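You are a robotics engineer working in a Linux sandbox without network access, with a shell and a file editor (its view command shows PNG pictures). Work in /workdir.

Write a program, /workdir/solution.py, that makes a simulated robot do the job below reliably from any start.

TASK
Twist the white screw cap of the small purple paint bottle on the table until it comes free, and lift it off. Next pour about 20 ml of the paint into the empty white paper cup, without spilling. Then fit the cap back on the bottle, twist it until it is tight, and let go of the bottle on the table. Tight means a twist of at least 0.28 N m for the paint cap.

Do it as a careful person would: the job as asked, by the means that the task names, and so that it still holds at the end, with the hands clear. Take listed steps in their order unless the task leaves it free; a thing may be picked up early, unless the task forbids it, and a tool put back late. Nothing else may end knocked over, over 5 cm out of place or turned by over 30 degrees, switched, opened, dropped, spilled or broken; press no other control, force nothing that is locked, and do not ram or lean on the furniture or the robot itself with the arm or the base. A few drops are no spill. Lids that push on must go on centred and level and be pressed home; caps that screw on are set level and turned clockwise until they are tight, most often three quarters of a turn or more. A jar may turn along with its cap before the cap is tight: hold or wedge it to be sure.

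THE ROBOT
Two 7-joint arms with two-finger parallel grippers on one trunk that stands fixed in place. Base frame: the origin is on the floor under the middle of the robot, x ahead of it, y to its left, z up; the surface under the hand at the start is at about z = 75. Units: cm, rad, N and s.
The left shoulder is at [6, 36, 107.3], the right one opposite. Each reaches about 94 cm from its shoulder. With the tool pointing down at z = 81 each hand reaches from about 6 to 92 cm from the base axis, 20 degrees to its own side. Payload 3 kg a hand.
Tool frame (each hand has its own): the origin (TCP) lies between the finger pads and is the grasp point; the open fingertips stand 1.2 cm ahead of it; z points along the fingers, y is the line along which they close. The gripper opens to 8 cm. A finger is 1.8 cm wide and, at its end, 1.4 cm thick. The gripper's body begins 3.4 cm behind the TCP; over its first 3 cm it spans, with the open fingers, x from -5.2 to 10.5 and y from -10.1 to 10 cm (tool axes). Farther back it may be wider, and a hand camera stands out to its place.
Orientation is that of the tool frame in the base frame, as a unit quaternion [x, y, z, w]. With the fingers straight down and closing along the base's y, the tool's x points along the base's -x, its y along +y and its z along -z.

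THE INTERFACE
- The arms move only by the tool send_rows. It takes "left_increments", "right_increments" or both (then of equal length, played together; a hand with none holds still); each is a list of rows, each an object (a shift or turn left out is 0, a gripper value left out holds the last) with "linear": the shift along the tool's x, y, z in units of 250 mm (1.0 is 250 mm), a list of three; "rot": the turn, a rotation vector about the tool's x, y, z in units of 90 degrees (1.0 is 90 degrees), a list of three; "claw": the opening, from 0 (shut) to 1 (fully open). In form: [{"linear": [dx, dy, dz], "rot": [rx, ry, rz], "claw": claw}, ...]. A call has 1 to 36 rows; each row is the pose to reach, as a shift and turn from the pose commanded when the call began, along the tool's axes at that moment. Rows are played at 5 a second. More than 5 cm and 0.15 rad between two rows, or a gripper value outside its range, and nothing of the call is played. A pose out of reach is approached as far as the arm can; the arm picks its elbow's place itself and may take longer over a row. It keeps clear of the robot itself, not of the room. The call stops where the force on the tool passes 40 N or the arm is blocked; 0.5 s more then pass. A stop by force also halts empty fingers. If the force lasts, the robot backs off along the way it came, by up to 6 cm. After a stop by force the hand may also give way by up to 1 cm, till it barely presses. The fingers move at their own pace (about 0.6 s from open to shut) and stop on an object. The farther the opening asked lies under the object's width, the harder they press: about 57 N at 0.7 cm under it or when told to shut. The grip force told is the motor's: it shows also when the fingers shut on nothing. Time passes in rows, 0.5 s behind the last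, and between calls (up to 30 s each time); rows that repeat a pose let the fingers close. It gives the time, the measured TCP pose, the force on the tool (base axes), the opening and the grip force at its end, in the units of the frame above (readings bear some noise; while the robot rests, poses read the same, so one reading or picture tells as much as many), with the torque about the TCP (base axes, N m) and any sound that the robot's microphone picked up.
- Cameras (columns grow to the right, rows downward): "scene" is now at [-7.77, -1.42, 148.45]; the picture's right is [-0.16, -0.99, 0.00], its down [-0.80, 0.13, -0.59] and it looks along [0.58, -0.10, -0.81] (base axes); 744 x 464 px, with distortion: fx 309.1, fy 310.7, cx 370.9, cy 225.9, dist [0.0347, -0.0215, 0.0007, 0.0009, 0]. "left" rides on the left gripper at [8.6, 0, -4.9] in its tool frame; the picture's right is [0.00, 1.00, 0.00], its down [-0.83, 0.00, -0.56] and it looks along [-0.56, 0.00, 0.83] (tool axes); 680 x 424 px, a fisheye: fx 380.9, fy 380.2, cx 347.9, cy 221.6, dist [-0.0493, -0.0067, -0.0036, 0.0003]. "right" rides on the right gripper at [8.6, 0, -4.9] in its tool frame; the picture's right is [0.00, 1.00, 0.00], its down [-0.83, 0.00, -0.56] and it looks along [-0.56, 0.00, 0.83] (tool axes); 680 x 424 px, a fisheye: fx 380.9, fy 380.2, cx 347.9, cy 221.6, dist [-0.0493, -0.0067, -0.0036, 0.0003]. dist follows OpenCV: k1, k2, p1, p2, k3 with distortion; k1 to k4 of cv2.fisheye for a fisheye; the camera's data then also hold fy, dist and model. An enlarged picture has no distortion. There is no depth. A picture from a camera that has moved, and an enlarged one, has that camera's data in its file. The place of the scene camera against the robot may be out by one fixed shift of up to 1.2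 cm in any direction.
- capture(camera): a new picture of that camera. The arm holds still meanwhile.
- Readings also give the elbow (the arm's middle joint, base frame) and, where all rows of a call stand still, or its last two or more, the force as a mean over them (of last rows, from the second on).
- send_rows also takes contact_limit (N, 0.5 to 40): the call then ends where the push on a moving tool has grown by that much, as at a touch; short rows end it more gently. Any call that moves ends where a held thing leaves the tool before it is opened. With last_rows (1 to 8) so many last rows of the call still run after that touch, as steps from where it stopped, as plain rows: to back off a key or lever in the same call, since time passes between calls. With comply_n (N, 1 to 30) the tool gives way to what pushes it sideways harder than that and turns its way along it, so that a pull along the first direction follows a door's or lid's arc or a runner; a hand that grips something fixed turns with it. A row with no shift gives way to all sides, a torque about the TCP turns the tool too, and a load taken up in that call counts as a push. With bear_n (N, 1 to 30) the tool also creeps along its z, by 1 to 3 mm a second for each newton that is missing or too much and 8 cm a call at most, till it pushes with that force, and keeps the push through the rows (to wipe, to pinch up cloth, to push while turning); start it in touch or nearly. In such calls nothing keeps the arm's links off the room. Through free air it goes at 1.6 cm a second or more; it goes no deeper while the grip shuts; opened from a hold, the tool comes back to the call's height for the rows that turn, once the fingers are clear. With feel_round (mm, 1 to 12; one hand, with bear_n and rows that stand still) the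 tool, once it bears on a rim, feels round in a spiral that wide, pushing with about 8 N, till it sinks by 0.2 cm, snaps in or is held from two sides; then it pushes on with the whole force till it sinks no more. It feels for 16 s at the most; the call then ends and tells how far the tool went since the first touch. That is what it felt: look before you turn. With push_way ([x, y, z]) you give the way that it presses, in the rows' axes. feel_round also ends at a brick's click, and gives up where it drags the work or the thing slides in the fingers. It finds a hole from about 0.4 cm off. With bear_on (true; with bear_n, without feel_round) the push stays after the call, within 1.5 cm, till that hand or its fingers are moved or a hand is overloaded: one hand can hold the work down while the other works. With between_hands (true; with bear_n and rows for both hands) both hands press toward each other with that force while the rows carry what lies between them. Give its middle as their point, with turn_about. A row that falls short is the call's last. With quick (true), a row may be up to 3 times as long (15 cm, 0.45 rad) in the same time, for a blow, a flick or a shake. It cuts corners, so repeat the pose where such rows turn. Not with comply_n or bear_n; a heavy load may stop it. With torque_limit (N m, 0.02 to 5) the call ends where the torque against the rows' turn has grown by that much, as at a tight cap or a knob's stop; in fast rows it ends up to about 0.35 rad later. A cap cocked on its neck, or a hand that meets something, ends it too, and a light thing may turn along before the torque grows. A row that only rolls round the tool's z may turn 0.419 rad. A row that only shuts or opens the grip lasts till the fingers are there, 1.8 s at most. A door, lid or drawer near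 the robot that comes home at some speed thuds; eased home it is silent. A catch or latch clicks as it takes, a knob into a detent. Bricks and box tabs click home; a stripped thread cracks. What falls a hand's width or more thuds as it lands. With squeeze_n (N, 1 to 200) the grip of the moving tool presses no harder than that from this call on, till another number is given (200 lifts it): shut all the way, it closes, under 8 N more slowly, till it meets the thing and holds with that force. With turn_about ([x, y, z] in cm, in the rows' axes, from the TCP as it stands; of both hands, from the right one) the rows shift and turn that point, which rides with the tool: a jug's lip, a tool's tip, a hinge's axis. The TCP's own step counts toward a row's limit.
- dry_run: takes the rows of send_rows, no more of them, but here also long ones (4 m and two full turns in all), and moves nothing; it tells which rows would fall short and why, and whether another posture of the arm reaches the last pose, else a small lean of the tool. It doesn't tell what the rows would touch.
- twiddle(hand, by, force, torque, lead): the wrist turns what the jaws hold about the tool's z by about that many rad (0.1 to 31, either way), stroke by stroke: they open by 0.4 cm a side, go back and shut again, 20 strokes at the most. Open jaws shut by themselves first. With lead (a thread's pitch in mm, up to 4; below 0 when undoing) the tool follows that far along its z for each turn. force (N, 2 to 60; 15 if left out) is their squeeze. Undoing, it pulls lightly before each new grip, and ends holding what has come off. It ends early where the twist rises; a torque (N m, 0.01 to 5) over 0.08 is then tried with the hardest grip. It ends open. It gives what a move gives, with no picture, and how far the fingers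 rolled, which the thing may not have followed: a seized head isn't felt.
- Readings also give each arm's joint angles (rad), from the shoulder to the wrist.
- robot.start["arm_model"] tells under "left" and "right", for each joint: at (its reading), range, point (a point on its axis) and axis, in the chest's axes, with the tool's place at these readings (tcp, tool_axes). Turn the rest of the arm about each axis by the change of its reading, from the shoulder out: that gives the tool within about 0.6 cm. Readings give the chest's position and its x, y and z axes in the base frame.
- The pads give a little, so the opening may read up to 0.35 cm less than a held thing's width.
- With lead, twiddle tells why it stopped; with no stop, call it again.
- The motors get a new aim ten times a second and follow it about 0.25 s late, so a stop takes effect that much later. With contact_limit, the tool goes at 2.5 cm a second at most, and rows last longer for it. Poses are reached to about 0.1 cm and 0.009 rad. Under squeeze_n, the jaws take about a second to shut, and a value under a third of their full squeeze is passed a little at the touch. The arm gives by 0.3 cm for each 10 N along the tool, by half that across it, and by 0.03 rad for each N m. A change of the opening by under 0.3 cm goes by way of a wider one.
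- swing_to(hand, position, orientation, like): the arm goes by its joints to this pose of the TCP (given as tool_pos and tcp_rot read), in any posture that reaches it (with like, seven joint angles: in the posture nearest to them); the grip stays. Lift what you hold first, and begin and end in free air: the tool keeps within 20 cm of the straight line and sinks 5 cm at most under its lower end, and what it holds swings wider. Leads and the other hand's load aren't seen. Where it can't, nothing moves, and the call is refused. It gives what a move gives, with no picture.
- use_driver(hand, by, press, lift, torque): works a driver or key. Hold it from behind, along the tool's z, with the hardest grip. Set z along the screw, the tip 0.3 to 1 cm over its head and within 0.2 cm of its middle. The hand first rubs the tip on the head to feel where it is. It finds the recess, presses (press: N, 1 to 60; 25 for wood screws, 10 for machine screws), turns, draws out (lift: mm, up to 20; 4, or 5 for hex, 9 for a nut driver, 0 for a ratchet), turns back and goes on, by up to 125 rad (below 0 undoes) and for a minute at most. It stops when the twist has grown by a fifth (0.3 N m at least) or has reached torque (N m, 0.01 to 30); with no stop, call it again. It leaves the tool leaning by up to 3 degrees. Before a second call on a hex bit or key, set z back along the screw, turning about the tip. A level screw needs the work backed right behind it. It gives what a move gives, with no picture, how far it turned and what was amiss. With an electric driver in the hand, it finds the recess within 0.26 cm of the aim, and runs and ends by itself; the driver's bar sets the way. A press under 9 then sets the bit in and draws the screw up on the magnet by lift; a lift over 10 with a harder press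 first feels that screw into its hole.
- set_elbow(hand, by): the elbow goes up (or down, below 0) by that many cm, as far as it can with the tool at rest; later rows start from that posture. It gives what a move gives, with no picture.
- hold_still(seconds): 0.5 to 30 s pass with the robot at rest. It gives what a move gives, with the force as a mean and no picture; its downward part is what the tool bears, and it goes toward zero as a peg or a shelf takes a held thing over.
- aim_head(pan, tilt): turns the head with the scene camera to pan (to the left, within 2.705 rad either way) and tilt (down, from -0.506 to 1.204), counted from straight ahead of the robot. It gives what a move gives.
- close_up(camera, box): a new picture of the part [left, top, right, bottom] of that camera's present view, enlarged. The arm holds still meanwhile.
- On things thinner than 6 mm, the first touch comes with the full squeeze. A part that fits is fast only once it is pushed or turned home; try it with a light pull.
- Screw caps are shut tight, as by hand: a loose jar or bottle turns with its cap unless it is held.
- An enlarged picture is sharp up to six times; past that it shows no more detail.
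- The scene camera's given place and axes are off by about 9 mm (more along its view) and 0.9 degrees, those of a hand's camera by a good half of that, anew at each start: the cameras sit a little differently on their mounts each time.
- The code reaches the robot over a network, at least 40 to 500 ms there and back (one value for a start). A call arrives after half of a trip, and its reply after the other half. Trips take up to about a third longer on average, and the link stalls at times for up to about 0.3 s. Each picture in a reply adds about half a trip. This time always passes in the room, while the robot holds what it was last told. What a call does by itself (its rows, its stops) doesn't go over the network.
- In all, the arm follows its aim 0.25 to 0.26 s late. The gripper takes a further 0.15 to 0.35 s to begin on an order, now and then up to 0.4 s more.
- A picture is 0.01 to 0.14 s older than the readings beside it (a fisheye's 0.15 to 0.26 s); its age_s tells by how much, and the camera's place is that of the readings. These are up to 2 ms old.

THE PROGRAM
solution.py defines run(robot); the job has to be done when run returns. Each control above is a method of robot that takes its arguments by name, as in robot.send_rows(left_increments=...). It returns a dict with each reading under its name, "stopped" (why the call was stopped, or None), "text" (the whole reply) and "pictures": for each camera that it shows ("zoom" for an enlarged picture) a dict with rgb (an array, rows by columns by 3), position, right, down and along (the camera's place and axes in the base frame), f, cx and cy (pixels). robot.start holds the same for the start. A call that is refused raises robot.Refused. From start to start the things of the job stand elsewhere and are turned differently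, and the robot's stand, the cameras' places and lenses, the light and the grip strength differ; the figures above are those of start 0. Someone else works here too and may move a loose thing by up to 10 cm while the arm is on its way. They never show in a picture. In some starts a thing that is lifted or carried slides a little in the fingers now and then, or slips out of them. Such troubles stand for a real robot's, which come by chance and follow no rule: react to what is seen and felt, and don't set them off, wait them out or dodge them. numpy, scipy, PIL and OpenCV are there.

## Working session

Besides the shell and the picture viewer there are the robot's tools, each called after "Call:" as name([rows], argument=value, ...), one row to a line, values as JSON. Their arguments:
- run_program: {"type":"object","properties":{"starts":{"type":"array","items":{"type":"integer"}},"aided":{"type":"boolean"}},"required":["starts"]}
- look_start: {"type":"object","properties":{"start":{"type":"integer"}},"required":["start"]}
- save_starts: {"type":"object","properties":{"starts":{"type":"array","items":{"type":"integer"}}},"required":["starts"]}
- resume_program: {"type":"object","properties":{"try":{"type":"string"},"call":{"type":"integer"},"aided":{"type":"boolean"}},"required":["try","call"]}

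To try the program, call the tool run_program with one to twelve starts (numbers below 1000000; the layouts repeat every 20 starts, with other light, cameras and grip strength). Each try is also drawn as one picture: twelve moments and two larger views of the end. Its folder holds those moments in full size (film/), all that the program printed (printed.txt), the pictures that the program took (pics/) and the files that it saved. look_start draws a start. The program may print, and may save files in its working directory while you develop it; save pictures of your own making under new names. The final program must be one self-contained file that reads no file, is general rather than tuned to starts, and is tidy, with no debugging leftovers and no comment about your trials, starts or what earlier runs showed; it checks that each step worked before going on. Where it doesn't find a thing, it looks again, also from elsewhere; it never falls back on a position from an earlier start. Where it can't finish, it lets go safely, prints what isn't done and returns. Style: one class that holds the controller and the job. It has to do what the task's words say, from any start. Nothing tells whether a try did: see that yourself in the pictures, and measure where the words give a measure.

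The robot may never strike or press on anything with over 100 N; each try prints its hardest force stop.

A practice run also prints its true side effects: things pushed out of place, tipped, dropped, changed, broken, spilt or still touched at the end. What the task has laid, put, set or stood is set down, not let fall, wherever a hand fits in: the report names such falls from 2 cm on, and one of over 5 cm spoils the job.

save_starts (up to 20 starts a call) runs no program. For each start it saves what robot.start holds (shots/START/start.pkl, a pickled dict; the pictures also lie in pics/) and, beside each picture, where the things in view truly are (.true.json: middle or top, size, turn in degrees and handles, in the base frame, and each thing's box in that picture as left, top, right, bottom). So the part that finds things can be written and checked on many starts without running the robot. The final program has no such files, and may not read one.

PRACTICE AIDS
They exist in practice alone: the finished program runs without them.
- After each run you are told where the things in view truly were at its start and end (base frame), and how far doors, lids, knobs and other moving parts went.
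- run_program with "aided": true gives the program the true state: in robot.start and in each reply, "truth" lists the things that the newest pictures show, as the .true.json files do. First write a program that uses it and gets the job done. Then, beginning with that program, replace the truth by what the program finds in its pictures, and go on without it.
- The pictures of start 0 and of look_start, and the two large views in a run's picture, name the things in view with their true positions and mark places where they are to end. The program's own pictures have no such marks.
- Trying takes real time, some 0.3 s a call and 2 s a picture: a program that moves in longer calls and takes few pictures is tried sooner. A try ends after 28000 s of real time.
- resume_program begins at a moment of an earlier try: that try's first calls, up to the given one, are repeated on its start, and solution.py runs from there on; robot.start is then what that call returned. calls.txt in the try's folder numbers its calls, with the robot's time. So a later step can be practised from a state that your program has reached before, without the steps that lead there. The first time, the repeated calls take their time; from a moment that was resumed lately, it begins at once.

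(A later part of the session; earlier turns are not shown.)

Call:
run_program(starts=[12,14,22,27,44,0,19], aided=true)

```text
start 12: the program ran to its end; ended at 1076 s after 169 calls; force stops 0; side effects: none; picture: runs/015_start12/film.png
truly, at the start (base frame, cm): paint bottle middle [64.1, 6.1, 79.4], turned -171.0 degrees; paper cup middle [82.0, 2.5, 78.8], turned -156.0 degrees; lamp head middle [91.0, -12.5, 120.6], turned to 0.0 degrees (shut -40.0, open 40.0); sifting flap middle [77.3, -35.0, 84.7], turned to -0.0 degrees (shut 0.0, open 100.0); pouring flap middle [77.7, -37.5, 84.7], turned to -0.0 degrees (shut 0.0, open 100.0); paint cap middle [64.1, 6.1, 83.4], turned -171.0 degrees; glitter shaker middle [77.5, -36.2, 79.7], turned -82.0 degrees; sifting flap middle [82.7, -43.3, 84.7], turned to -0.0 degrees (shut 0.0, open 100.0); craft stick middle [63.5, -37.0, 75.1], turned -78.0 degrees; fabric blossom middle [66.9, 30.4, 75.6], turned -90.0 degrees; fabric blossom middle [66.8, 23.8, 75.6], turned -65.0 degrees; pouring flap middle [82.3, -45.8, 84.7], turned to -0.0 degrees (shut 0.0, open 100.0); paper cup middle [70.0, -46.5, 78.6], turned -90.0 degrees; paper plate middle [70.0, 27.2, 75.8], turned -90.0 degrees; fabric blossom middle [73.2, 30.3, 75.6], turned -40.0 degrees
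truly, at the end (base frame, cm): paint bottle middle [54.9, -0.1, 79.4], turned -171.0 degrees; paper cup middle [82.0, 2.5, 78.8], turned -156.0 degrees; craft stick middle [63.5, -37.0, 75.1], turned -78.0 degrees; paper cup middle [70.0, -46.5, 78.6], turned -90.0 degrees; pouring flap middle [77.7, -37.5, 84.7], turned to -0.0 degrees (shut 0.0, open 100.0); sifting flap middle [77.3, -35.0, 84.7], turned to -0.0 degrees (shut 0.0, open 100.0); fabric blossom middle [66.9, 30.4, 75.6], turned -90.0 degrees; fabric blossom middle [66.8, 23.8, 75.6], turned -65.0 degrees; glitter shaker middle [77.5, -36.2, 79.7], turned -82.0 degrees; paper plate middle [70.0, 27.2, 75.8], turned -90.0 degrees; supply drawer middle [55.9, -51.0, 66.1], slid to 0.0 (shut 0.0, open 31.0); pouring flap middle [82.3, -45.8, 84.7], turned to -0.0 degrees (shut 0.0, open 100.0); fabric blossom middle [73.2, 30.3, 75.6], turned -40.0 degrees; sifting flap middle [82.7, -43.3, 84.7], turned to -0.0 degrees (shut 0.0, open 100.0); kitchen scale tare button middle [62.9, 68.7, 76.9], slid to -0.0 (shut 0.0, open 0.2)
truly, parts that move: lamp head turns from -40 (shut) to 40 (open) degrees: 0 at the start, 0 to 0 on the way, 0 at the end; sifting flap turns from 0 (shut) to 100 (open) degrees: -0 at the start, -0 to -0 on the way, -0 at the end; pouring flap turns from 0 (shut) to 100 (open) degrees: -0 at the start, -0 to -0 on the way, -0 at the end; sifting flap turns from 0 (shut) to 100 (open) degrees: -0 at the start, -0 to -0 on the way, -0 at the end; pouring flap turns from 0 (shut) to 100 (open) degrees: -0 at the start, -0 to -0 on the way, -0 at the end; supply drawer slides from 0 (shut) to 310 (open) mm: 0 at the start, 0 to 0 on the way, 0 at the end; kitchen scale tare button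 slides from 0 (shut) to 2 (open) mm: -0 at the start, -0 to -0 on the way, -0 at the end; tool drawer slides from 0 (shut) to 310 (open) mm: 0 at the start, 0 to 0 on the way, 0 at the end
W -0.688 0.011
Poured 19.9 ml.
W -0.439 0.009
Poured 37.2 ml.
W -0.252 0.018
The cap is tight: 0.43 N m after 253 degrees.
The job is done.

start 14: the program ran to its end; ended at 1044 s after 174 calls; force stops 0; side effects: none; picture: runs/015_start14/film.png
truly, at the start (base frame, cm): paint bottle middle [58.8, -4.7, 79.4], turned 136.0 degrees; paper cup middle [84.1, 0.1, 78.8], turned -147.0 degrees; sifting flap middle [77.3, -30.0, 84.7], turned to -0.0 degrees (shut 0.0, open 100.0); pouring flap middle [77.7, -32.5, 84.7], turned to -0.0 degrees (shut 0.0, open 100.0); fabric blossom middle [66.8, 28.8, 75.6], turned -65.0 degrees; fabric blossom middle [66.9, 35.4, 75.6], turned -90.0 degrees; paper plate middle [70.0, 32.2, 75.8], turned -90.0 degrees; sifting flap middle [82.7, -38.3, 84.7], turned to -0.0 degrees (shut 0.0, open 100.0); fabric blossom middle [73.3, 28.9, 75.6], turned -15.0 degrees; pouring flap middle [82.3, -40.8, 84.7], turned to -0.0 degrees (shut 0.0, open 100.0); glitter shaker middle [77.5, -31.2, 79.7], turned -82.0 degrees; paper cup middle [70.0, -41.5, 78.6], turned -90.0 degrees; paint cap middle [58.8, -4.7, 83.4], turned 136.0 degrees; craft stick middle [63.5, -32.0, 75.1], turned -78.0 degrees; fabric blossom middle [73.2, 35.3, 75.6], turned -40.0 degrees; lamp head middle [91.0, -7.5, 120.6], turned to 0.0 degrees (shut -40.0, open 40.0)
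truly, at the end (base frame, cm): paint bottle middle [52.0, 0.0, 79.4], turned 125.0 degrees; paper cup middle [84.1, 0.1, 78.8], turned -147.0 degrees; paper cup middle [70.0, -41.5, 78.6], turned -90.0 degrees; craft stick middle [63.5, -32.0, 75.1], turned -78.0 degrees; fabric blossom middle [66.9, 35.4, 75.6], turned -90.0 degrees; fabric blossom middle [66.8, 28.8, 75.6], turned -65.0 degrees; pouring flap middle [77.7, -32.5, 84.7], turned to -0.0 degrees (shut 0.0, open 100.0); sifting flap middle [77.3, -30.0, 84.7], turned to -0.0 degrees (shut 0.0, open 100.0); paper plate middle [70.0, 32.2, 75.8], turned -90.0 degrees; supply drawer middle [55.9, -46.0, 66.1], slid to 0.0 (shut 0.0, open 31.0); fabric blossom middle [73.2, 35.3, 75.6], turned -40.0 degrees; pouring flap middle [82.3, -40.8, 84.7], turned to -0.0 degrees (shut 0.0, open 100.0); glitter shaker middle [77.5, -31.2, 79.7], turned -82.0 degrees; sifting flap middle [82.7, -38.3, 84.7], turned to -0.0 degrees (shut 0.0, open 100.0); fabric blossom middle [73.3, 28.9, 75.6], turned -15.0 degrees; tool drawer middle [56.0, 26.0, 66.1], slid to 0.0 (shut 0.0, open 31.0)
truly, parts that move: sifting flap turns from 0 (shut) to 100 (open) degrees: -0 at the start, -0 to -0 on the way, -0 at the end; pouring flap turns from 0 (shut) to 100 (open) degrees: -0 at the start, -0 to -0 on the way, -0 at the end; sifting flap turns from 0 (shut) to 100 (open) degrees: -0 at the start, -0 to -0 on the way, -0 at the end; pouring flap turns from 0 (shut) to 100 (open) degrees: -0 at the start, -0 to -0 on the way, -0 at the end; lamp head turns from -40 (shut) to 40 (open) degrees: 0 at the start, 0 to 0 on the way, 0 at the end; tool drawer slides from 0 (shut) to 310 (open) mm: 0 at the start, 0 to 0 on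 the way, 0 at the end; sifting flap turns from 0 (shut) to 100 (open) degrees: -0 at the start, -0 to -0 on the way, -0 at the end; supply drawer slides from 0 (shut) to 310 (open) mm: 0 at the start, 0 to 0 on the way, 0 at the end
W -0.674 0.008
Poured 19.9 ml.
W -0.432 0.011
Poured 37.5 ml.
W -0.264 0.008
The cap is tight: 0.44 N m after 253 degrees.
The job is done.

start 22: the program ran to its end; ended at 1004 s after 178 calls; force stops 0; side effects: none; picture: runs/015_start22/film.png
truly, at the start (base frame, cm): paint bottle middle [64.9, 4.7, 79.4], turned 59.0 degrees; paper cup middle [78.1, 11.2, 78.8], turned 171.0 degrees; sifting flap middle [77.3, -25.0, 84.7], turned to -0.0 degrees (shut 0.0, open 100.0); pouring flap middle [77.7, -27.4, 84.7], turned to -0.0 degrees (shut 0.0, open 100.0); lamp head middle [91.1, -2.5, 120.6], turned to 0.0 degrees (shut -40.0, open 40.0); glitter shaker middle [77.5, -26.2, 79.7], turned -82.0 degrees; sifting flap middle [82.7, -33.3, 84.7], turned to -0.0 degrees (shut 0.0, open 100.0); paint cap middle [64.9, 4.7, 83.4], turned 59.0 degrees; pouring flap middle [82.3, -35.7, 84.7], turned to -0.0 degrees (shut 0.0, open 100.0); craft stick middle [63.5, -27.0, 75.1], turned -78.0 degrees; paper cup middle [70.0, -36.5, 78.6], turned -90.0 degrees; glitter shaker middle [82.5, -34.5, 79.7], turned -100.0 degrees; fabric blossom middle [66.8, 33.8, 75.6], turned -65.0 degrees; sifting flap middle [87.2, -41.3, 84.7], turned to -0.0 degrees (shut 0.0, open 100.0); paper plate middle [70.0, 37.2, 75.8], turned -90.0 degrees; fabric blossom middle [66.9, 40.4, 75.6], turned -90.0 degrees
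truly, at the end (base frame, cm): paint bottle middle [55.2, 0.0, 79.4], turned 53.0 degrees; paper cup middle [78.1, 11.2, 78.8], turned 171.0 degrees; fabric blossom middle [66.9, 40.4, 75.6], turned -90.0 degrees; paper cup middle [70.0, -36.5, 78.6], turned -90.0 degrees; fabric blossom middle [66.8, 33.8, 75.6], turned -65.0 degrees; craft stick middle [63.5, -27.0, 75.1], turned -78.0 degrees; paper plate middle [70.0, 37.2, 75.8], turned -90.0 degrees; supply drawer middle [56.0, -41.0, 66.1], slid to 0.0 (shut 0.0, open 31.0); fabric blossom middle [73.2, 40.3, 75.6], turned -40.0 degrees; pouring flap middle [77.7, -27.4, 84.7], turned to -0.0 degrees (shut 0.0, open 100.0); sifting flap middle [77.3, -25.0, 84.7], turned to -0.0 degrees (shut 0.0, open 100.0); fabric blossom middle [73.3, 33.9, 75.6], turned -15.0 degrees; tool drawer middle [56.0, 31.0, 66.1], slid to 0.0 (shut 0.0, open 31.0); pouring flap middle [82.3, -35.7, 84.7], turned to -0.0 degrees (shut 0.0, open 100.0); sifting flap middle [82.7, -33.3, 84.7], turned to -0.0 degrees (shut 0.0, open 100.0); glitter shaker middle [77.5, -26.2, 79.7], turned -82.0 degrees
truly, parts that move: sifting flap turns from 0 (shut) to 100 (open) degrees: -0 at the start, -0 to -0 on the way, -0 at the end; pouring flap turns from 0 (shut) to 100 (open) degrees: -0 at the start, -0 to -0 on the way, -0 at the end; lamp head turns from -40 (shut) to 40 (open) degrees: 0 at the start, 0 to 0 on the way, 0 at the end; sifting flap turns from 0 (shut) to 100 (open) degrees: -0 at the start, -0 to -0 on the way, -0 at the end; pouring flap turns from 0 (shut) to 100 (open) degrees: -0 at the start, -0 to -0 on the way, -0 at the end; sifting flap turns from 0 (shut) to 100 (open) degrees: -0 at the start, -0 to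 -0 on the way, -0 at the end; supply drawer slides from 0 (shut) to 310 (open) mm: 0 at the start, 0 to 0 on the way, 0 at the end; tool drawer slides from 0 (shut) to 310 (open) mm: 0 at the start, 0 to 0 on the way, 0 at the end
W -0.671 0.012
Poured 19.9 ml.
W -0.441 0.011
Poured 37.2 ml.
W -0.251 0.011
The cap is tight: 0.48 N m after 254 degrees.
The job is done.

start 27: the program ran to its end; ended at 1006 s after 173 calls; force stops 0; side effects: none; picture: runs/015_start27/film.png
truly, at the start (base frame, cm): paint bottle middle [57.6, -10.1, 79.4], turned 27.0 degrees; paper cup middle [76.6, -9.7, 78.8], turned 2.0 degrees; paint cap middle [57.6, -10.1, 83.4], turned 27.0 degrees; sifting flap middle [72.3, -25.0, 84.7], turned to -0.0 degrees (shut 0.0, open 100.0); pouring flap middle [72.7, -27.4, 84.7], turned to -0.0 degrees (shut 0.0, open 100.0); craft stick middle [58.5, -27.0, 75.1], turned -78.0 degrees; paper cup middle [65.0, -36.5, 78.6], turned -90.0 degrees; glitter shaker middle [72.5, -26.2, 79.7], turned -82.0 degrees; lamp head middle [86.0, -2.5, 120.6], turned to 0.0 degrees (shut -40.0, open 40.0); sifting flap middle [77.7, -33.3, 84.7], turned to -0.0 degrees (shut 0.0, open 100.0); pouring flap middle [77.3, -35.7, 84.7], turned to -0.0 degrees (shut 0.0, open 100.0); glitter shaker middle [77.5, -34.5, 79.7], turned -100.0 degrees; sifting flap middle [82.2, -41.3, 84.7], turned to -0.0 degrees (shut 0.0, open 100.0); pouring flap middle [82.8, -43.7, 84.7], turned to -0.0 degrees (shut 0.0, open 100.0); fabric blossom middle [61.8, 33.8, 75.6], turned -65.0 degrees
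truly, at the end (base frame, cm): paint bottle middle [50.8, 0.0, 79.4], turned 16.0 degrees; paper cup middle [76.6, -9.7, 78.8], turned 2.0 degrees; paper cup middle [65.0, -36.5, 78.6], turned -90.0 degrees; fabric blossom middle [61.9, 40.4, 75.6], turned -90.0 degrees; fabric blossom middle [61.8, 33.8, 75.6], turned -65.0 degrees; paper plate middle [65.0, 37.2, 75.8], turned -90.0 degrees; craft stick middle [58.5, -27.0, 75.1], turned -78.0 degrees; pouring flap middle [72.7, -27.4, 84.7], turned to -0.0 degrees (shut 0.0, open 100.0); fabric blossom middle [68.2, 40.3, 75.6], turned -40.0 degrees; sifting flap middle [72.3, -25.0, 84.7], turned to -0.0 degrees (shut 0.0, open 100.0); fabric blossom middle [68.3, 33.9, 75.6], turned -15.0 degrees; pouring flap middle [77.3, -35.7, 84.7], turned to -0.0 degrees (shut 0.0, open 100.0); sifting flap middle [77.7, -33.3, 84.7], turned to -0.0 degrees (shut 0.0, open 100.0); glitter shaker middle [72.5, -26.2, 79.7], turned -82.0 degrees; glitter shaker middle [77.5, -34.5, 79.7], turned -100.0 degrees; sifting flap middle [82.2, -41.3, 84.7], turned to -0.0 degrees (shut 0.0, open 100.0)
truly, parts that move: sifting flap turns from 0 (shut) to 100 (open) degrees: -0 at the start, -0 to -0 on the way, -0 at the end; pouring flap turns from 0 (shut) to 100 (open) degrees: -0 at the start, -0 to -0 on the way, -0 at the end; lamp head turns from -40 (shut) to 40 (open) degrees: 0 at the start, 0 to 0 on the way, 0 at the end; sifting flap turns from 0 (shut) to 100 (open) degrees: -0 at the start, -0 to -0 on the way, -0 at the end; pouring flap turns from 0 (shut) to 100 (open) degrees: -0 at the start, -0 to -0 on the way, -0 at the end; sifting flap turns from 0 (shut) to 100 (open) degrees: -0 at the start, -0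 to -0 on the way, -0 at the end; pouring flap turns from 0 (shut) to 100 (open) degrees: -0 at the start, -0 to -0 on the way, -0 at the end; sifting flap turns from 0 (shut) to 100 (open) degrees: -0 at the start, -0 to -0 on the way, -0 at the end
W -0.674 0.01
Poured 21.6 ml.
W -0.457 0.007
Poured 36.7 ml.
W -0.248 0.008
The cap is tight: 0.43 N m after 254 degrees.
The job is done.

start 44: the program ran to its end; ended at 1024 s after 180 calls; force stops 0; side effects: none; picture: runs/015_start44/film.png
truly, at the start (base frame, cm): paint bottle middle [56.8, 7.2, 79.4], turned 128.0 degrees; paper cup middle [73.0, -18.6, 78.8], turned -152.0 degrees; paint cap middle [56.8, 7.2, 83.4], turned 128.0 degrees; sifting flap middle [72.3, -35.0, 84.7], turned to -0.0 degrees (shut 0.0, open 100.0); pouring flap middle [72.7, -37.5, 84.7], turned to -0.0 degrees (shut 0.0, open 100.0); fabric blossom middle [61.8, 23.8, 75.6], turned -65.0 degrees; fabric blossom middle [61.9, 30.4, 75.6], turned -90.0 degrees; paper plate middle [65.0, 27.2, 75.8], turned -90.0 degrees; craft stick middle [58.5, -37.0, 75.1], turned -78.0 degrees; fabric blossom middle [68.2, 30.3, 75.6], turned -40.0 degrees; fabric blossom middle [68.3, 23.9, 75.6], turned -15.0 degrees; glitter shaker middle [72.5, -36.2, 79.7], turned -82.0 degrees; paper cup middle [65.0, -46.5, 78.6], turned -90.0 degrees; sifting flap middle [77.7, -43.3, 84.7], turned to -0.0 degrees (shut 0.0, open 100.0); lamp head middle [86.0, -12.5, 120.6], turned to 0.0 degrees (shut -40.0, open 40.0); pouring flap middle [77.3, -45.8, 84.7], turned to -0.0 degrees (shut 0.0, open 100.0)
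truly, at the end (base frame, cm): paint bottle middle [50.0, -0.1, 79.4], turned 124.0 degrees; paper cup middle [73.0, -18.6, 78.8], turned -152.0 degrees; craft stick middle [58.5, -37.0, 75.1], turned -78.0 degrees; paper cup middle [65.0, -46.5, 78.6], turned -90.0 degrees; pouring flap middle [72.7, -37.5, 84.7], turned to -0.0 degrees (shut 0.0, open 100.0); sifting flap middle [72.3, -35.0, 84.7], turned to -0.0 degrees (shut 0.0, open 100.0); fabric blossom middle [61.9, 30.4, 75.6], turned -90.0 degrees; glitter shaker middle [72.5, -36.2, 79.7], turned -82.0 degrees; pouring flap middle [77.3, -45.8, 84.7], turned to -0.0 degrees (shut 0.0, open 100.0); sifting flap middle [77.7, -43.3, 84.7], turned to -0.0 degrees (shut 0.0, open 100.0); fabric blossom middle [61.8, 23.8, 75.6], turned -65.0 degrees; paper plate middle [65.0, 27.2, 75.8], turned -90.0 degrees; fabric blossom middle [68.2, 30.3, 75.6], turned -40.0 degrees; kitchen scale tare button middle [57.9, 68.7, 76.9], slid to -0.0 (shut 0.0, open 0.2); glitter shaker middle [77.5, -44.5, 79.7], turned -100.0 degrees; fabric blossom middle [68.3, 23.9, 75.6], turned -15.0 degrees
truly, parts that move: sifting flap turns from 0 (shut) to 100 (open) degrees: -0 at the start, -0 to -0 on the way, -0 at the end; pouring flap turns from 0 (shut) to 100 (open) degrees: -0 at the start, -0 to -0 on the way, -0 at the end; sifting flap turns from 0 (shut) to 100 (open) degrees: -0 at the start, -0 to -0 on the way, -0 at the end; lamp head turns from -40 (shut) to 40 (open) degrees: 0 at the start, 0 to 0 on the way, 0 at the end; pouring flap turns from 0 (shut) to 100 (open) degrees: -0 at the start, -0 to -0 on the way, -0 at the end; kitchen scale tare button slides from 0 (shut) to 2 (open) mm: -0 at the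 start, -0 to -0 on the way, -0 at the end; lamp button slides from 0 (shut) to 3 (open) mm: -0 at the start, -0 to -0 on the way, -0 at the end; sifting flap turns from 0 (shut) to 100 (open) degrees: -0 at the start, -0 to -0 on the way, -0 at the end
W -0.646 0.009
Poured 22.6 ml.
W -0.435 0.004
Poured 37.1 ml.
W -0.281 0.012
The cap is tight: 0.47 N m after 253 degrees.
The job is done.

start 0: the program ran to its end; ended at 322 s after 144 calls; force stops 0; side effects: none; picture: runs/015_start0/film.png
truly, at the start (base frame, cm): paint bottle middle [57.4, 15.2, 79.4], turned 109.0 degrees; paper cup middle [82.5, 6.8, 78.8], turned 58.0 degrees; lamp head middle [81.0, -7.5, 120.6], turned to 0.0 degrees (shut -40.0, open 40.0); paint cap middle [57.4, 15.2, 83.4], turned 109.0 degrees; fabric blossom middle [56.8, 28.8, 75.6], turned -65.0 degrees; fabric blossom middle [56.9, 35.4, 75.6], turned -90.0 degrees; paper plate middle [60.0, 32.2, 75.8], turned -90.0 degrees; sifting flap middle [67.3, -30.0, 84.7], turned to -0.0 degrees (shut 0.0, open 100.0); fabric blossom middle [63.3, 28.9, 75.6], turned -15.0 degrees; fabric blossom middle [63.2, 35.3, 75.6], turned -40.0 degrees; pouring flap middle [67.7, -32.5, 84.7], turned to -0.0 degrees (shut 0.0, open 100.0); craft mat middle [75.1, -2.4, 75.1], turned -90.0 degrees; paper cup middle [82.6, -10.2, 78.8], turned -90.0 degrees; frosted plastic sheet middle [77.5, -5.7, 75.2], turned -85.0 degrees; glitter shaker middle [67.5, -31.2, 79.7], turned -82.0 degrees; sifting flap middle [72.7, -38.3, 84.7], turned to -0.0 degrees (shut 0.0, open 100.0)
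truly, at the end (base frame, cm): paint bottle middle [50.3, 0.0, 79.4], turned 142.0 degrees; paper cup middle [82.5, 6.8, 78.8], turned 58.0 degrees; paper cup middle [60.0, -41.5, 78.6], turned -90.0 degrees; pouring flap middle [67.7, -32.5, 84.7], turned to -0.0 degrees (shut 0.0, open 100.0); sifting flap middle [67.3, -30.0, 84.7], turned to -0.0 degrees (shut 0.0, open 100.0); fabric blossom middle [56.9, 35.4, 75.6], turned -90.0 degrees; craft stick middle [53.5, -32.0, 75.1], turned -78.0 degrees; sifting flap middle [72.7, -38.3, 84.7], turned to -0.0 degrees (shut 0.0, open 100.0); fabric blossom middle [56.8, 28.8, 75.6], turned -65.0 degrees; paper plate middle [60.0, 32.2, 75.8], turned -90.0 degrees; fabric blossom middle [63.2, 35.3, 75.6], turned -40.0 degrees; glitter shaker middle [67.5, -31.2, 79.7], turned -82.0 degrees; fabric blossom middle [63.3, 28.9, 75.6], turned -15.0 degrees; glitter shaker middle [72.5, -39.5, 79.7], turned -100.0 degrees; pouring flap middle [77.8, -48.7, 84.7], turned to -0.0 degrees (shut 0.0, open 100.0); paper cup middle [75.5, 46.0, 78.6], turned -90.0 degrees
truly, parts that move: lamp head turns from -40 (shut) to 40 (open) degrees: 0 at the start, 0 to 0 on the way, 0 at the end; sifting flap turns from 0 (shut) to 100 (open) degrees: -0 at the start, -0 to -0 on the way, -0 at the end; pouring flap turns from 0 (shut) to 100 (open) degrees: -0 at the start, -0 to -0 on the way, -0 at the end; sifting flap turns from 0 (shut) to 100 (open) degrees: -0 at the start, -0 to -0 on the way, -0 at the end; pouring flap turns from 0 (shut) to 100 (open) degrees: -0 at the start, -0 to -0 on the way, -0 at the end; pouring flap turns from 0 (shut) to 100 (open) degrees: -0 at the start, -0 to -0 on the way, -0 at the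 end; lamp button slides from 0 (shut) to 3 (open) mm: -0 at the start, -0 to -0 on the way, -0 at the end; kitchen scale tare button slides from 0 (shut) to 2 (open) mm: -0 at the start, -0 to -0 on the way, -0 at the end
Setback: the right hand lost what it held.
Poured 20.0 ml.
The cap is tight: 0.44 N m after 253 degrees.
The job is done.

start 19: the program ran to its end; ended at 265 s after 111 calls; force stops 0; side effects: none; picture: runs/015_start19/film.png
truly, at the start (base frame, cm): paint bottle middle [53.3, 13.8, 79.4], turned -133.0 degrees; paper cup middle [67.0, -1.9, 78.8], turned 115.0 degrees; lamp head middle [81.0, -2.5, 120.6], turned to 0.0 degrees (shut -40.0, open 40.0); sifting flap middle [67.3, -25.0, 84.7], turned to -0.0 degrees (shut 0.0, open 100.0); pouring flap middle [67.7, -27.4, 84.7], turned to -0.0 degrees (shut 0.0, open 100.0); sifting flap middle [72.7, -33.3, 84.7], turned to -0.0 degrees (shut 0.0, open 100.0); pouring flap middle [72.3, -35.7, 84.7], turned to -0.0 degrees (shut 0.0, open 100.0); glitter shaker middle [67.5, -26.2, 79.7], turned -82.0 degrees; paint cap middle [53.3, 13.8, 83.4], turned -133.0 degrees; glitter shaker middle [72.5, -34.5, 79.7], turned -100.0 degrees; sifting flap middle [77.2, -41.3, 84.7], turned to -0.0 degrees (shut 0.0, open 100.0); paper cup middle [82.6, -5.2, 78.8], turned -90.0 degrees; fabric blossom middle [56.8, 33.8, 75.6], turned -65.0 degrees; pouring flap middle [77.8, -43.7, 84.7], turned to -0.0 degrees (shut 0.0, open 100.0); paper cup middle [60.0, -36.5, 78.6], turned -90.0 degrees; paper plate middle [60.0, 37.2, 75.8], turned -90.0 degrees
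truly, at the end (base frame, cm): paint bottle middle [46.3, 0.0, 79.4], turned -149.0 degrees; paper cup middle [67.0, -1.9, 78.8], turned 115.0 degrees; paper cup middle [60.0, -36.5, 78.6], turned -90.0 degrees; fabric blossom middle [56.9, 40.4, 75.6], turned -90.0 degrees; fabric blossom middle [56.8, 33.8, 75.6], turned -65.0 degrees; paper plate middle [60.0, 37.2, 75.8], turned -90.0 degrees; pouring flap middle [67.7, -27.4, 84.7], turned to -0.0 degrees (shut 0.0, open 100.0); pouring flap middle [72.3, -35.7, 84.7], turned to -0.0 degrees (shut 0.0, open 100.0); sifting flap middle [67.3, -25.0, 84.7], turned to -0.0 degrees (shut 0.0, open 100.0); fabric blossom middle [63.2, 40.3, 75.6], turned -40.0 degrees; craft stick middle [53.5, -27.0, 75.1], turned -78.0 degrees; sifting flap middle [72.7, -33.3, 84.7], turned to -0.0 degrees (shut 0.0, open 100.0); fabric blossom middle [63.3, 33.9, 75.6], turned -15.0 degrees; glitter shaker middle [67.5, -26.2, 79.7], turned -82.0 degrees; sifting flap middle [77.2, -41.3, 84.7], turned to -0.0 degrees (shut 0.0, open 100.0); glitter shaker middle [72.5, -34.5, 79.7], turned -100.0 degrees
truly, parts that move: lamp head turns from -40 (shut) to 40 (open) degrees: 0 at the start, 0 to 0 on the way, 0 at the end; sifting flap turns from 0 (shut) to 100 (open) degrees: -0 at the start, -0 to -0 on the way, -0 at the end; pouring flap turns from 0 (shut) to 100 (open) degrees: -0 at the start, -0 to -0 on the way, -0 at the end; sifting flap turns from 0 (shut) to 100 (open) degrees: -0 at the start, -0 to -0 on the way, -0 at the end; pouring flap turns from 0 (shut) to 100 (open) degrees: -0 at the start, -0 to -0 on the way, -0 at the end; sifting flap turns from 0 (shut) to 100 (open) degrees: -0 at the start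, -0 to -0 on the way, -0 at the end; pouring flap turns from 0 (shut) to 100 (open) degrees: -0 at the start, -0 to -0 on the way, -0 at the end; start button slides from 0 (shut) to 2 (open) mm: -0 at the start, -0 to -0 on the way, -0 at the end
Poured 20.6 ml.
The cap is tight: 0.43 N m after 254 degrees.
The job is done.
```

```bash
cd /workdir; wc dev/main.py; sed -n 1,420p dev/main.py
```

```text
  925  5057 43509 dev/main.py
"""Open the purple paint bottle, pour about 20 ml into the white cup and screw the cap back on.

The right hand lifts the bottle by its cap and the left hand takes it round the middle, so that the
cap is turned in the air. The right hand lays the cap down and watches the level in the cup while
the left hand pours. Things are found by laying their outlines over the pictures.
Units: cm, N and s; headings, yaws and tilts are in degrees, other angles in rad.
"""
from collections import namedtuple

import cv2
import numpy as np
from scipy.ndimage import map_coordinates
from scipy.spatial.transform import Rotation

UP = np.array([0.0, 0.0, 1.0])
TABLE = 75.0
SIDE = {"left": 1, "right": -1}
SHOULDER = {hand: np.array([6.0, 36.0 * side]) for hand, side in SIDE.items()}
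DOWNWARD_REACH = 78.0
WORK_CENTRE, WORK_HALF = np.array([64.0, 0.0, TABLE]), (36, 42)

# Heights on the bottle, from its foot.
PURPLE_BAND, BODY_GRIP, CAP_SEAT, MOUTH, TOP_GRIP = 2.6, 3.5, 7.52, 8.73, 9.0
BODY_RADIUS, MOUTH_RADIUS = 1.7, 1.0
THREAD_PITCH = 0.4
LEAST_TURN = 3.8  # a cap that binds sooner than this is cocked
TIGHT_TORQUE, LEAST_TORQUE = 0.43, 0.33
STROKE_YAWS = (-66, 240)  # the right wrist's range over the holder
STATION_HEIGHT = 10.0
CAP_PLACE, CAP_YAW = np.array([0.0, -18.0, 0.0]), 180  # where the cap is laid, from the station

CUP_HEIGHT, CUP_FLOOR, CUP_RADIUS, CUP_TAPER = 7.1, 0.38, 2.18, 0.121
PAINT_DOME = 0.22  # thick paint is this much deeper than its edge shows
DOSE = 20.0
READY_TILT, FIRST_TILT, MOST_TILT = 60, 78, 110


class Setback(Exception):
    """A step did not work and may be tried again."""


# A body of revolution: its marks, the foot of its axis and the way of its axis.
Thing = namedtuple("Thing", "shape base axis")


def lies(thing):
    return abs(thing.axis[2]) < 0.5


def grip_point(thing):
    return thing.base + (BODY_GRIP if lies(thing) else TOP_GRIP) * thing.axis


# ---------------------------------------------------------------- geometry


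def unit(vector):
    return vector / (np.linalg.norm(vector, axis=-1, keepdims=True) + 1e-12)


def heading(degrees):
    return np.array([np.cos(np.radians(degrees)), np.sin(np.radians(degrees)), 0.0])


def bearing(vector):
    return np.degrees(np.arctan2(vector[1], vector[0]))


def turn(vector):
    return Rotation.from_rotvec(vector).as_matrix()


def frame(z, x):
    """Tool axes with the fingers along z and the camera's side as near to x as can be."""
    x = unit(x - z * (x @ z))
    return np.column_stack([x, np.cross(z, x), z])


def from_above(yaw, axis=UP):
    return frame(-axis, -heading(yaw))


def at_height(point, z):
    return np.array([point[0], point[1], z])


def grid(centre, half, step):
    x, y = np.meshgrid(*(np.arange(-h, h + step / 2, step) for h in np.broadcast_to(half, 2)))
    return centre + np.stack([x, y, np.zeros_like(x)], -1).reshape(-1, 3)


# The left hand holds the bottle from the side, with its camera below, out of the right hand's way.
HOLDING = frame(heading(-90), -UP)
POUR_WAY = heading(-110)
POURING = frame(POUR_WAY, -UP) @ turn([np.radians(-35), 0, 0])
WATCHING = frame(unit(0.84 * heading(35) - UP), -UP) @ turn([0, 0, np.radians(172)])
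CAMERA_ON_TOOL = np.array([8.6, 0.0, -4.9])
# Joint angles of a parked arm.
DOWNWARD_POSTURE = [0.0, -0.45, -0.1, 2.5, 0.0, 1.1, -0.15]
HOLDING_POSTURE = [-0.2, 0.2, -0.45, 2.3, 1.05, 2.0, -2.65]


# ---------------------------------------------------------------- shapes
# A mark is a point of a body: height, radius, angle from the side that faces the camera, slope of
# the wall, whether it lies on the silhouette, and how much an edge, purple or grey counts there.


def ring(height, radius, first=0, last=180, edge=1.0, purple=0.0, grey=0.0):
    angles = np.radians(np.arange(first + 7.5, last, 15))
    return [(height, radius, side * a, 0, 0, edge, purple, grey) for a in angles for side in (-1, 1)]


def tint(height, radius, first=0, last=180, **colour):
    return ring(height, radius, first, last, edge=0, **colour)


def flank(low, low_radius, high, high_radius, count):
    slope = (high_radius - low_radius) / (high - low)
    heights = low + (np.arange(count) + 0.5) * (high - low) / count
    return [(h, low_radius + slope * (h - low), side, slope, 1, 1, 0, 0) for h in heights for side in (-1, 1)]


BODY_MARKS = (
    flank(0.1, 1.7, 6.4, 1.7, 14)
    + flank(6.5, 1.68, 7.0, 1.53, 2)
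    + [mark for height in (0.1, 0.6, 1.97, 3.18, 5.77) for mark in ring(height, 1.69, 0, 75)]
    + [mark for band in ((PURPLE_BAND, 1.7), (6.3, 1.7), (7.0, 1.5)) for mark in tint(*band, 0, 60, purple=1)]
    + [mark for label in (1.3, 4.5) for mark in tint(label, 1.7, 0, 60, purple=-1)]
    + tint(6.4, 2.3, 75, 105, purple=-2)
)
CAP_TOP = CAP_SEAT + 1.46
CAP_MARKS = flank(CAP_SEAT, 1.35, CAP_TOP, 1.35, 5) + ring(CAP_SEAT, 1.33, 0, 75) + ring(CAP_TOP, 1.33)
SHUT_BOTTLE = np.array(BODY_MARKS + CAP_MARKS + tint(CAP_TOP, 0.7, purple=-0.5))
OPEN_BOTTLE = np.array(BODY_MARKS + flank(8.0, 0.98, 8.6, 0.98, 3) + ring(MOUTH, 0.96))
NECK = np.array(tint(MOUTH - 0.9, 0.4, purple=1))
# The loose cap keeps the bottle's heights, so its base is where the bottle's foot would be.
CAP = np.array(CAP_MARKS + tint(CAP_TOP, 0.8, grey=0.7) + tint(CAP_SEAT + 0.7, 2.4, grey=-0.3))
CAP_RIM, CAP_WITHIN = np.array(tint(CAP_TOP, 1.22)), np.array(tint(CAP_TOP, 0.85))
CAP_ON_TABLE = TABLE - CAP_SEAT - 0.1
CUP = np.array(flank(0, CUP_RADIUS, 6.5, 3.0, 14) + ring(0, 2.22, 0, 75) + ring(6.93, 3.1, edge=2))
CUP_LINING = np.array([m for h in (3.5, 4.5, 5.5, 6.3) for m in tint(h, CUP_RADIUS + CUP_TAPER * h, 105)])


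# ---------------------------------------------------------------- pictures


def camera_axes(picture):
    return np.column_stack([picture[key] for key in ("right", "down", "along")])


def remount(picture, mount):
    """The picture with its camera shifted and turned, in its own axes, by the six numbers of mount."""
    axes = camera_axes(picture)
    right, down, along = (axes @ turn(mount[3:])).T
    return dict(picture, position=picture["position"] + axes @ mount[:3], right=right, down=down, along=along)


def to_pixels(picture, points):
    """Pixels of points given in the camera's axes."""
    x, y, z = np.moveaxis(points, -1, 0)
    radius = np.hypot(x, y) + 1e-9
    if picture.get("model") == "fisheye":
        spread, terms = np.arctan2(radius, z), picture["dist"]
    else:
        spread, terms = np.minimum(radius / np.maximum(z, 1e-3), 1.8), picture.get("dist", ())[:2]
    scale = spread * np.polyval([*terms[::-1], 1], spread**2) / radius
    fx, fy = picture["f"], picture.get("fy", picture["f"])
    return np.stack([picture["cx"] + fx * x * scale, picture["cy"] + fy * y * scale], -1)


def project(picture, points):
    return to_pixels(picture, (points - picture["position"]) @ camera_axes(picture))


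def sample(image, pixels):
    return cv2.remap(image, pixels.astype(np.float32), None, cv2.INTER_LINEAR)


def blur(image, pixels):
    return cv2.GaussianBlur(image, (0, 0), pixels)


def log_colours(picture):
    return np.log(blur(np.float32(picture["rgb"]), 1) + 6)


def cues(picture):
    """For each pixel: the doubled direction of an edge (two numbers), how purple and how grey it is."""
    colours = log_colours(picture)
    red, green, blue = np.moveaxis(colours, -1, 0)
    dy, dx = np.gradient(np.dstack([colours.mean(2), red - blue, red + blue - 2 * green]), axis=(0, 1))
    xx, yy, xy = (dx * dx).sum(2), (dy * dy).sum(2), (dx * dy).sum(2)
    strength = xx + yy + 0.02**2
    purple = np.clip((np.minimum(blue - green, 2 * (red - green)) - 0.1) / 0.2, 0, 1)
    grey = np.clip(1 - np.ptp(colours, axis=2), 0, 1)
    return np.dstack([(yy - xx) / strength, -2 * xy / strength, purple, grey])


def trace(picture, things, mounts=None):
    """Pixels of a shape's marks, and the ways of its outline there, for many poses at once."""
    axes = camera_axes(picture)
    base = np.atleast_2d(things.base - picture["position"]) @ axes
    axis = np.broadcast_to(things.axis, base.shape) @ axes
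    if mounts is not None:
        base = base - mounts[:, :3]
        base, axis = base - np.cross(mounts[:, 3:], base), axis - np.cross(mounts[:, 3:], axis)
    above = -(base * axis).sum(1, keepdims=True)
    front = -base - above * axis
    away = np.linalg.norm(front, axis=1, keepdims=True) + 1e-9
    local = np.stack([front / away, np.cross(axis, front / away), axis], 1)
    height, radius, angle, slope, on_flank = things.shape.T[:5]
    grazing = np.arccos(np.clip((radius + slope * (above - height)) / away, -1, 1))
    angle = np.where(on_flank, angle * grazing, angle)
    cos, sin, one = np.cos(angle), np.sin(angle), np.ones_like(angle)
    points = base[:, None] + np.dstack([radius * cos, radius * sin, height * one]) @ local
    along = np.where(on_flank[:, None], np.dstack([slope * cos, slope * sin, one]), np.dstack([-sin, cos, 0 * one]))
    pixels = to_pixels(picture, points)
    return pixels, unit(to_pixels(picture, points + 0.02 * along @ local) - pixels)


def agreement(picture, cue, things, mounts=None):
    """How well each pose of a shape matches the picture: 0 for chance, 1 for a perfect match."""
    pixels, way = trace(picture, things, mounts)
    seen = sample(cue, pixels)
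    u, v = way[..., 0], way[..., 1]
    edge = seen[..., 0] * (u * u - v * v) + seen[..., 1] * 2 * u * v
    weights = things.shape.T[5:]
    return (edge @ weights[0] + seen[..., 2] @ weights[1] + seen[..., 3] @ weights[2]) / weights.clip(0).sum()


def pixels_per_cm(picture):
    return picture["f"] / (picture["position"][2] - TABLE)


def search(picture, things, step):
    """Agreement of each of very many poses on the table, which lie step apart."""
    cue = blur(cues(picture), max(0.8, 0.3 * step * pixels_per_cm(picture)))
    axes = np.broadcast_to(things.axis, things.base.shape)
    pixels = project(picture, things.base + axes * things.shape[:, 0].mean())
    in_view = np.flatnonzero(((pixels > 0) & (pixels < cue.shape[1::-1])).all(1))
    scores = np.zeros(len(axes))
    for first in range(0, len(in_view), 1500):
        part = in_view[first : first + 1500]
        scores[part] = agreement(picture, cue, Thing(things.shape, things.base[part], axes[part]))
    return scores


def refine(pictures, thing, shift, lean=(0, 0, 0), mount=(0,) * 6, axes=np.eye(3)):
    """Fit a thing's pose, and perhaps the camera's mount, to pictures by the cross-entropy method.

    shift and lean (along and about axes) and mount tell how far each may well be off.
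    Returns the thing, its agreement with the worst picture and the mount's correction.
    """
    spread = np.r_[shift, lean, mount]
    scales = np.diag(spread)[spread > 0]
    middle = thing.shape[:, 0].mean()

    def posed(trials):
        change = trials @ scales
        axis = unit(thing.axis + np.cross(change[:, 3:6] @ axes.T, thing.axis))
        base = thing.base + change[:, :3] @ axes.T + middle * (thing.axis - axis)
        return Thing(thing.shape, base, axis), change[:, 6:]

    rng, size = np.random.default_rng(0), len(scales)
    views = [(picture, cues(picture)) for picture in pictures]
    mean, covariance = np.zeros(size), np.eye(size)
    for pixels in np.geomspace(6, 1, 6 + 2 * size):
        trials = rng.multivariate_normal(mean, covariance, 50 * size)
        scores = np.array([agreement(picture, blur(cue, pixels), *posed(trials)) for picture, cue in views])
        order = np.argsort(0.002 * (trials**2).sum(1) - scores.mean(0))
        best = trials[order[: len(order) // 8]] - mean
        mean, covariance = mean + best.mean(0), 0.25 * covariance + 0.75 * best.T @ best / len(best)
    fitted, mounts = posed(mean[None])
    return Thing(thing.shape, fitted.base[0], fitted.axis[0]), scores[:, order[0]].min(), mounts[0]


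def matches(picture, things, step, count):
    """The best few of very many poses on the table, each fitted closely and with its agreement."""
    scores = search(picture, things, step)
    axes = np.broadcast_to(things.axis, things.base.shape)
    for _ in range(count):
        best = scores.argmax()
        if scores[best] < 0.15:
            return
        rough = Thing(things.shape, things.base[best], axes[best])
        scores[(np.linalg.norm(things.base - rough.base, axis=1) < 3) & (axes @ rough.axis > 0.8)] = 0
        thing, match, _ = refine([picture], rough, (0.3, 0.3, 0.05), (0, 0, 0.08 * lies(rough)))
        yield thing._replace(base=at_height(thing.base, rough.base[2])), match


def best_of(candidates, least):
    thing, match = max(candidates, key=lambda candidate: candidate[1], default=(None, 0))
    return thing if match > least else None


def find_bottle(picture, shape, centre=WORK_CENTRE, half=WORK_HALF):
    """The bottle, standing or lying on the table, or None."""
    feet = grid(at_height(centre, TABLE), half, 0.5)
    bands = grid(at_height(centre, TABLE + BODY_RADIUS), half, 0.3)
    purple = blur(cues(picture)[..., 2], 0.6 * pixels_per_cm(picture))
    bands = bands[map_coordinates(purple.T, project(picture, bands).T, order=0) > 0.25]
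    ways = np.array([heading(degrees) for degrees in range(0, 360, 6)])
    lying = (bands[:, None] - PURPLE_BAND * ways).reshape(-1, 3)
    axes = np.vstack([np.tile(UP, (len(feet), 1)), np.tile(ways, (len(bands), 1))])
    return best_of(matches(picture, Thing(shape, np.vstack([feet, lying]), axes), 0.5, 4), 0.53)


def find_cap(picture, centre=WORK_CENTRE, half=WORK_HALF):
    return best_of(matches(picture, Thing(CAP, grid(at_height(centre, CAP_ON_TABLE), half, 0.3), UP), 0.3, 4), 0.6)


def upside_down(picture, cap):
    """Whether the cap shows its hollow, which is much darker than its rim."""
    rim, within = (trace(picture, cap._replace(shape=shape))[0] for shape in (CAP_RIM, CAP_WITHIN))
    colours = log_colours(picture)
    return np.median(sample(colours, rim) - sample(colours, within)) > 0.35


def find_cup(picture, centre=WORK_CENTRE, half=WORK_HALF):
    """Of the things shaped like a paper cup, the white one, or None."""
    colours = log_colours(picture)
    light = colours.mean(2)
    pale = colours[(np.ptp(colours, axis=2) < 0.35) & (light > np.median(light))]
    cast = np.median(pale[:, 0] - pale[:, 1]) if len(pale) else 0.0

    def off_white(cup):
        lining = np.median(sample(colours, trace(picture, cup._replace(shape=CUP_LINING))[0])[0], axis=0)
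        brightness = np.exp(lining.mean() - np.percentile(light, 90))
        return 4 * max(0, abs(lining[0] - lining[1] - cast) - 0.04) + max(0, 0.6 - brightness, brightness - 1)

    cups = matches(picture, Thing(CUP, grid(at_height(centre, TABLE + 0.25), half, 0.5), UP), 0.5, 8)
    return best_of(((cup, match - off_white(cup)) for cup, match in cups), 0.5)


def cup_wall(picture, cup):
    """Heights up the cup's far wall, and the log colours at them along a fan of lines."""
    heights = np.arange(-0.4, 4, 0.02)
    ways = np.array([heading(bearing(cup.base - picture["position"]) + side) for side in range(-40, 41, 5)])
    points = cup.base + ways[:, None] * (CUP_RADIUS + CUP_TAPER * heights)[:, None] + np.outer(heights, UP)
    return heights, sample(log_colours(picture), project(picture, points))


def floor_height(picture, cup):
    """Where the empty cup's bright floor meets its wall."""
    heights, colours = cup_wall(picture, cup)
    light = np.median(colours.mean(2), axis=0)
    drop = (light[:-6] - light[6:]) * np.exp(-(((heights[3:-3] - CUP_FLOOR) / 0.45) ** 2))
    return heights[3 + drop.argmax()] if drop.max() > 0.03 else CUP_FLOOR


def paint_volume(picture, cup, floor):
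    """Millilitres in the cup, from where the purple ends on its wall."""
    heights, colours = cup_wall(picture, cup)
    purple = colours @ np.array([1, -2, 1])
    drop = purple[:, :-10] - purple[:, 10:]
    painted = purple[:, :25].mean(1) - np.median(purple[:, -50:]) > 0.25
    if painted.mean() < 0.5:
        return 0.0
    edge = np.median(heights[5 + drop[painted].argmax(1)])
    return np.pi * (CUP_RADIUS + CUP_TAPER * edge / 2) ** 2 * max(0, edge - floor + PAINT_DOME)


class PaintJob:
    """The robot's controller and the steps of the job."""

    def __init__(self, robot):
        self.robot = robot
        self.readings = dict(robot.start)
        self.mounts = {camera: np.zeros(6) for camera in ("left", "right", "scene")}
        self.loads = {}  # hand -> the thing that it holds, in its tool frame
        self.load_widths = {}
        self.bottle_shape = SHUT_BOTTLE
        self.station = None  # where the bottle's foot is while both hands work on it
        self.cup = None
        self.cup_floor = None
        self.undone = []

    # ------------------------------------------------------------ controller

    def call(self, control, **arguments):
        """Use a control, keep its readings and notice a thing that has left the fingers."""
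        try:
            reply = getattr(self.robot, control)(**arguments)
        except self.robot.Refused as refusal:
            raise Setback(f"{control} was refused ({refusal})") from refusal
        self.readings.update(reply)
        for hand in list(self.loads):
            if self.readings[f"{hand}_width"] < self.load_widths[hand] - 0.6:
                del self.loads[hand]
                raise Setback(f"the {hand} hand lost what it held")
        return reply

    def pose(self, hand):
        return np.array(self.readings[f"{hand}_tool_pos"]), Rotation.from_quat(self.readings[f"{hand}_tcp_rot"]).as_matrix()

    def play(self, hand, poses, **limits):
        """Go through poses of the base frame. Returns why the robot stopped early, or None."""
        for first in range(0, len(poses), 36):
            origin, axes = self.pose(hand)
            rows = [
                {
                    "linear": ((position - origin) @ axes / 25).tolist(),
                    "rot": (Rotation.from_matrix(axes.T @ rotation).as_rotvec() / (np.pi / 2)).tolist(),
                }
                for position, rotation in poses[first : first + 36]
            ]
            stopped = self.call("send_rows", **{f"{hand}_increments": rows}, **limits)["stopped"]
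            if stopped:
                return stopped
        return None

    def line(self, hand, position, rotation, step, twist=0.13):
        """Poses along a straight line, turning the way that the wrist has room for."""
        origin, axes = self.pose(hand)
        change = Rotation.from_matrix(axes.T @ rotation).as_rotvec()
        swing = np.radians(bearing(position[:2] - SHOULDER[hand]) - bearing(origin[:2] - SHOULDER[hand]))
        wrist = self.readings[f"{hand}_joint angles"][6] - SIDE[hand] * (change[2] - swing * axes[2, 2])
        wrist_middle = np.mean(self.robot.start["arm_model"][hand]["range"][6])
        if abs(change[2]) > 0.7 and abs(wrist - wrist_middle) > np.pi:
            change *= 1 - 2 * np.pi / np.linalg.norm(change)
```

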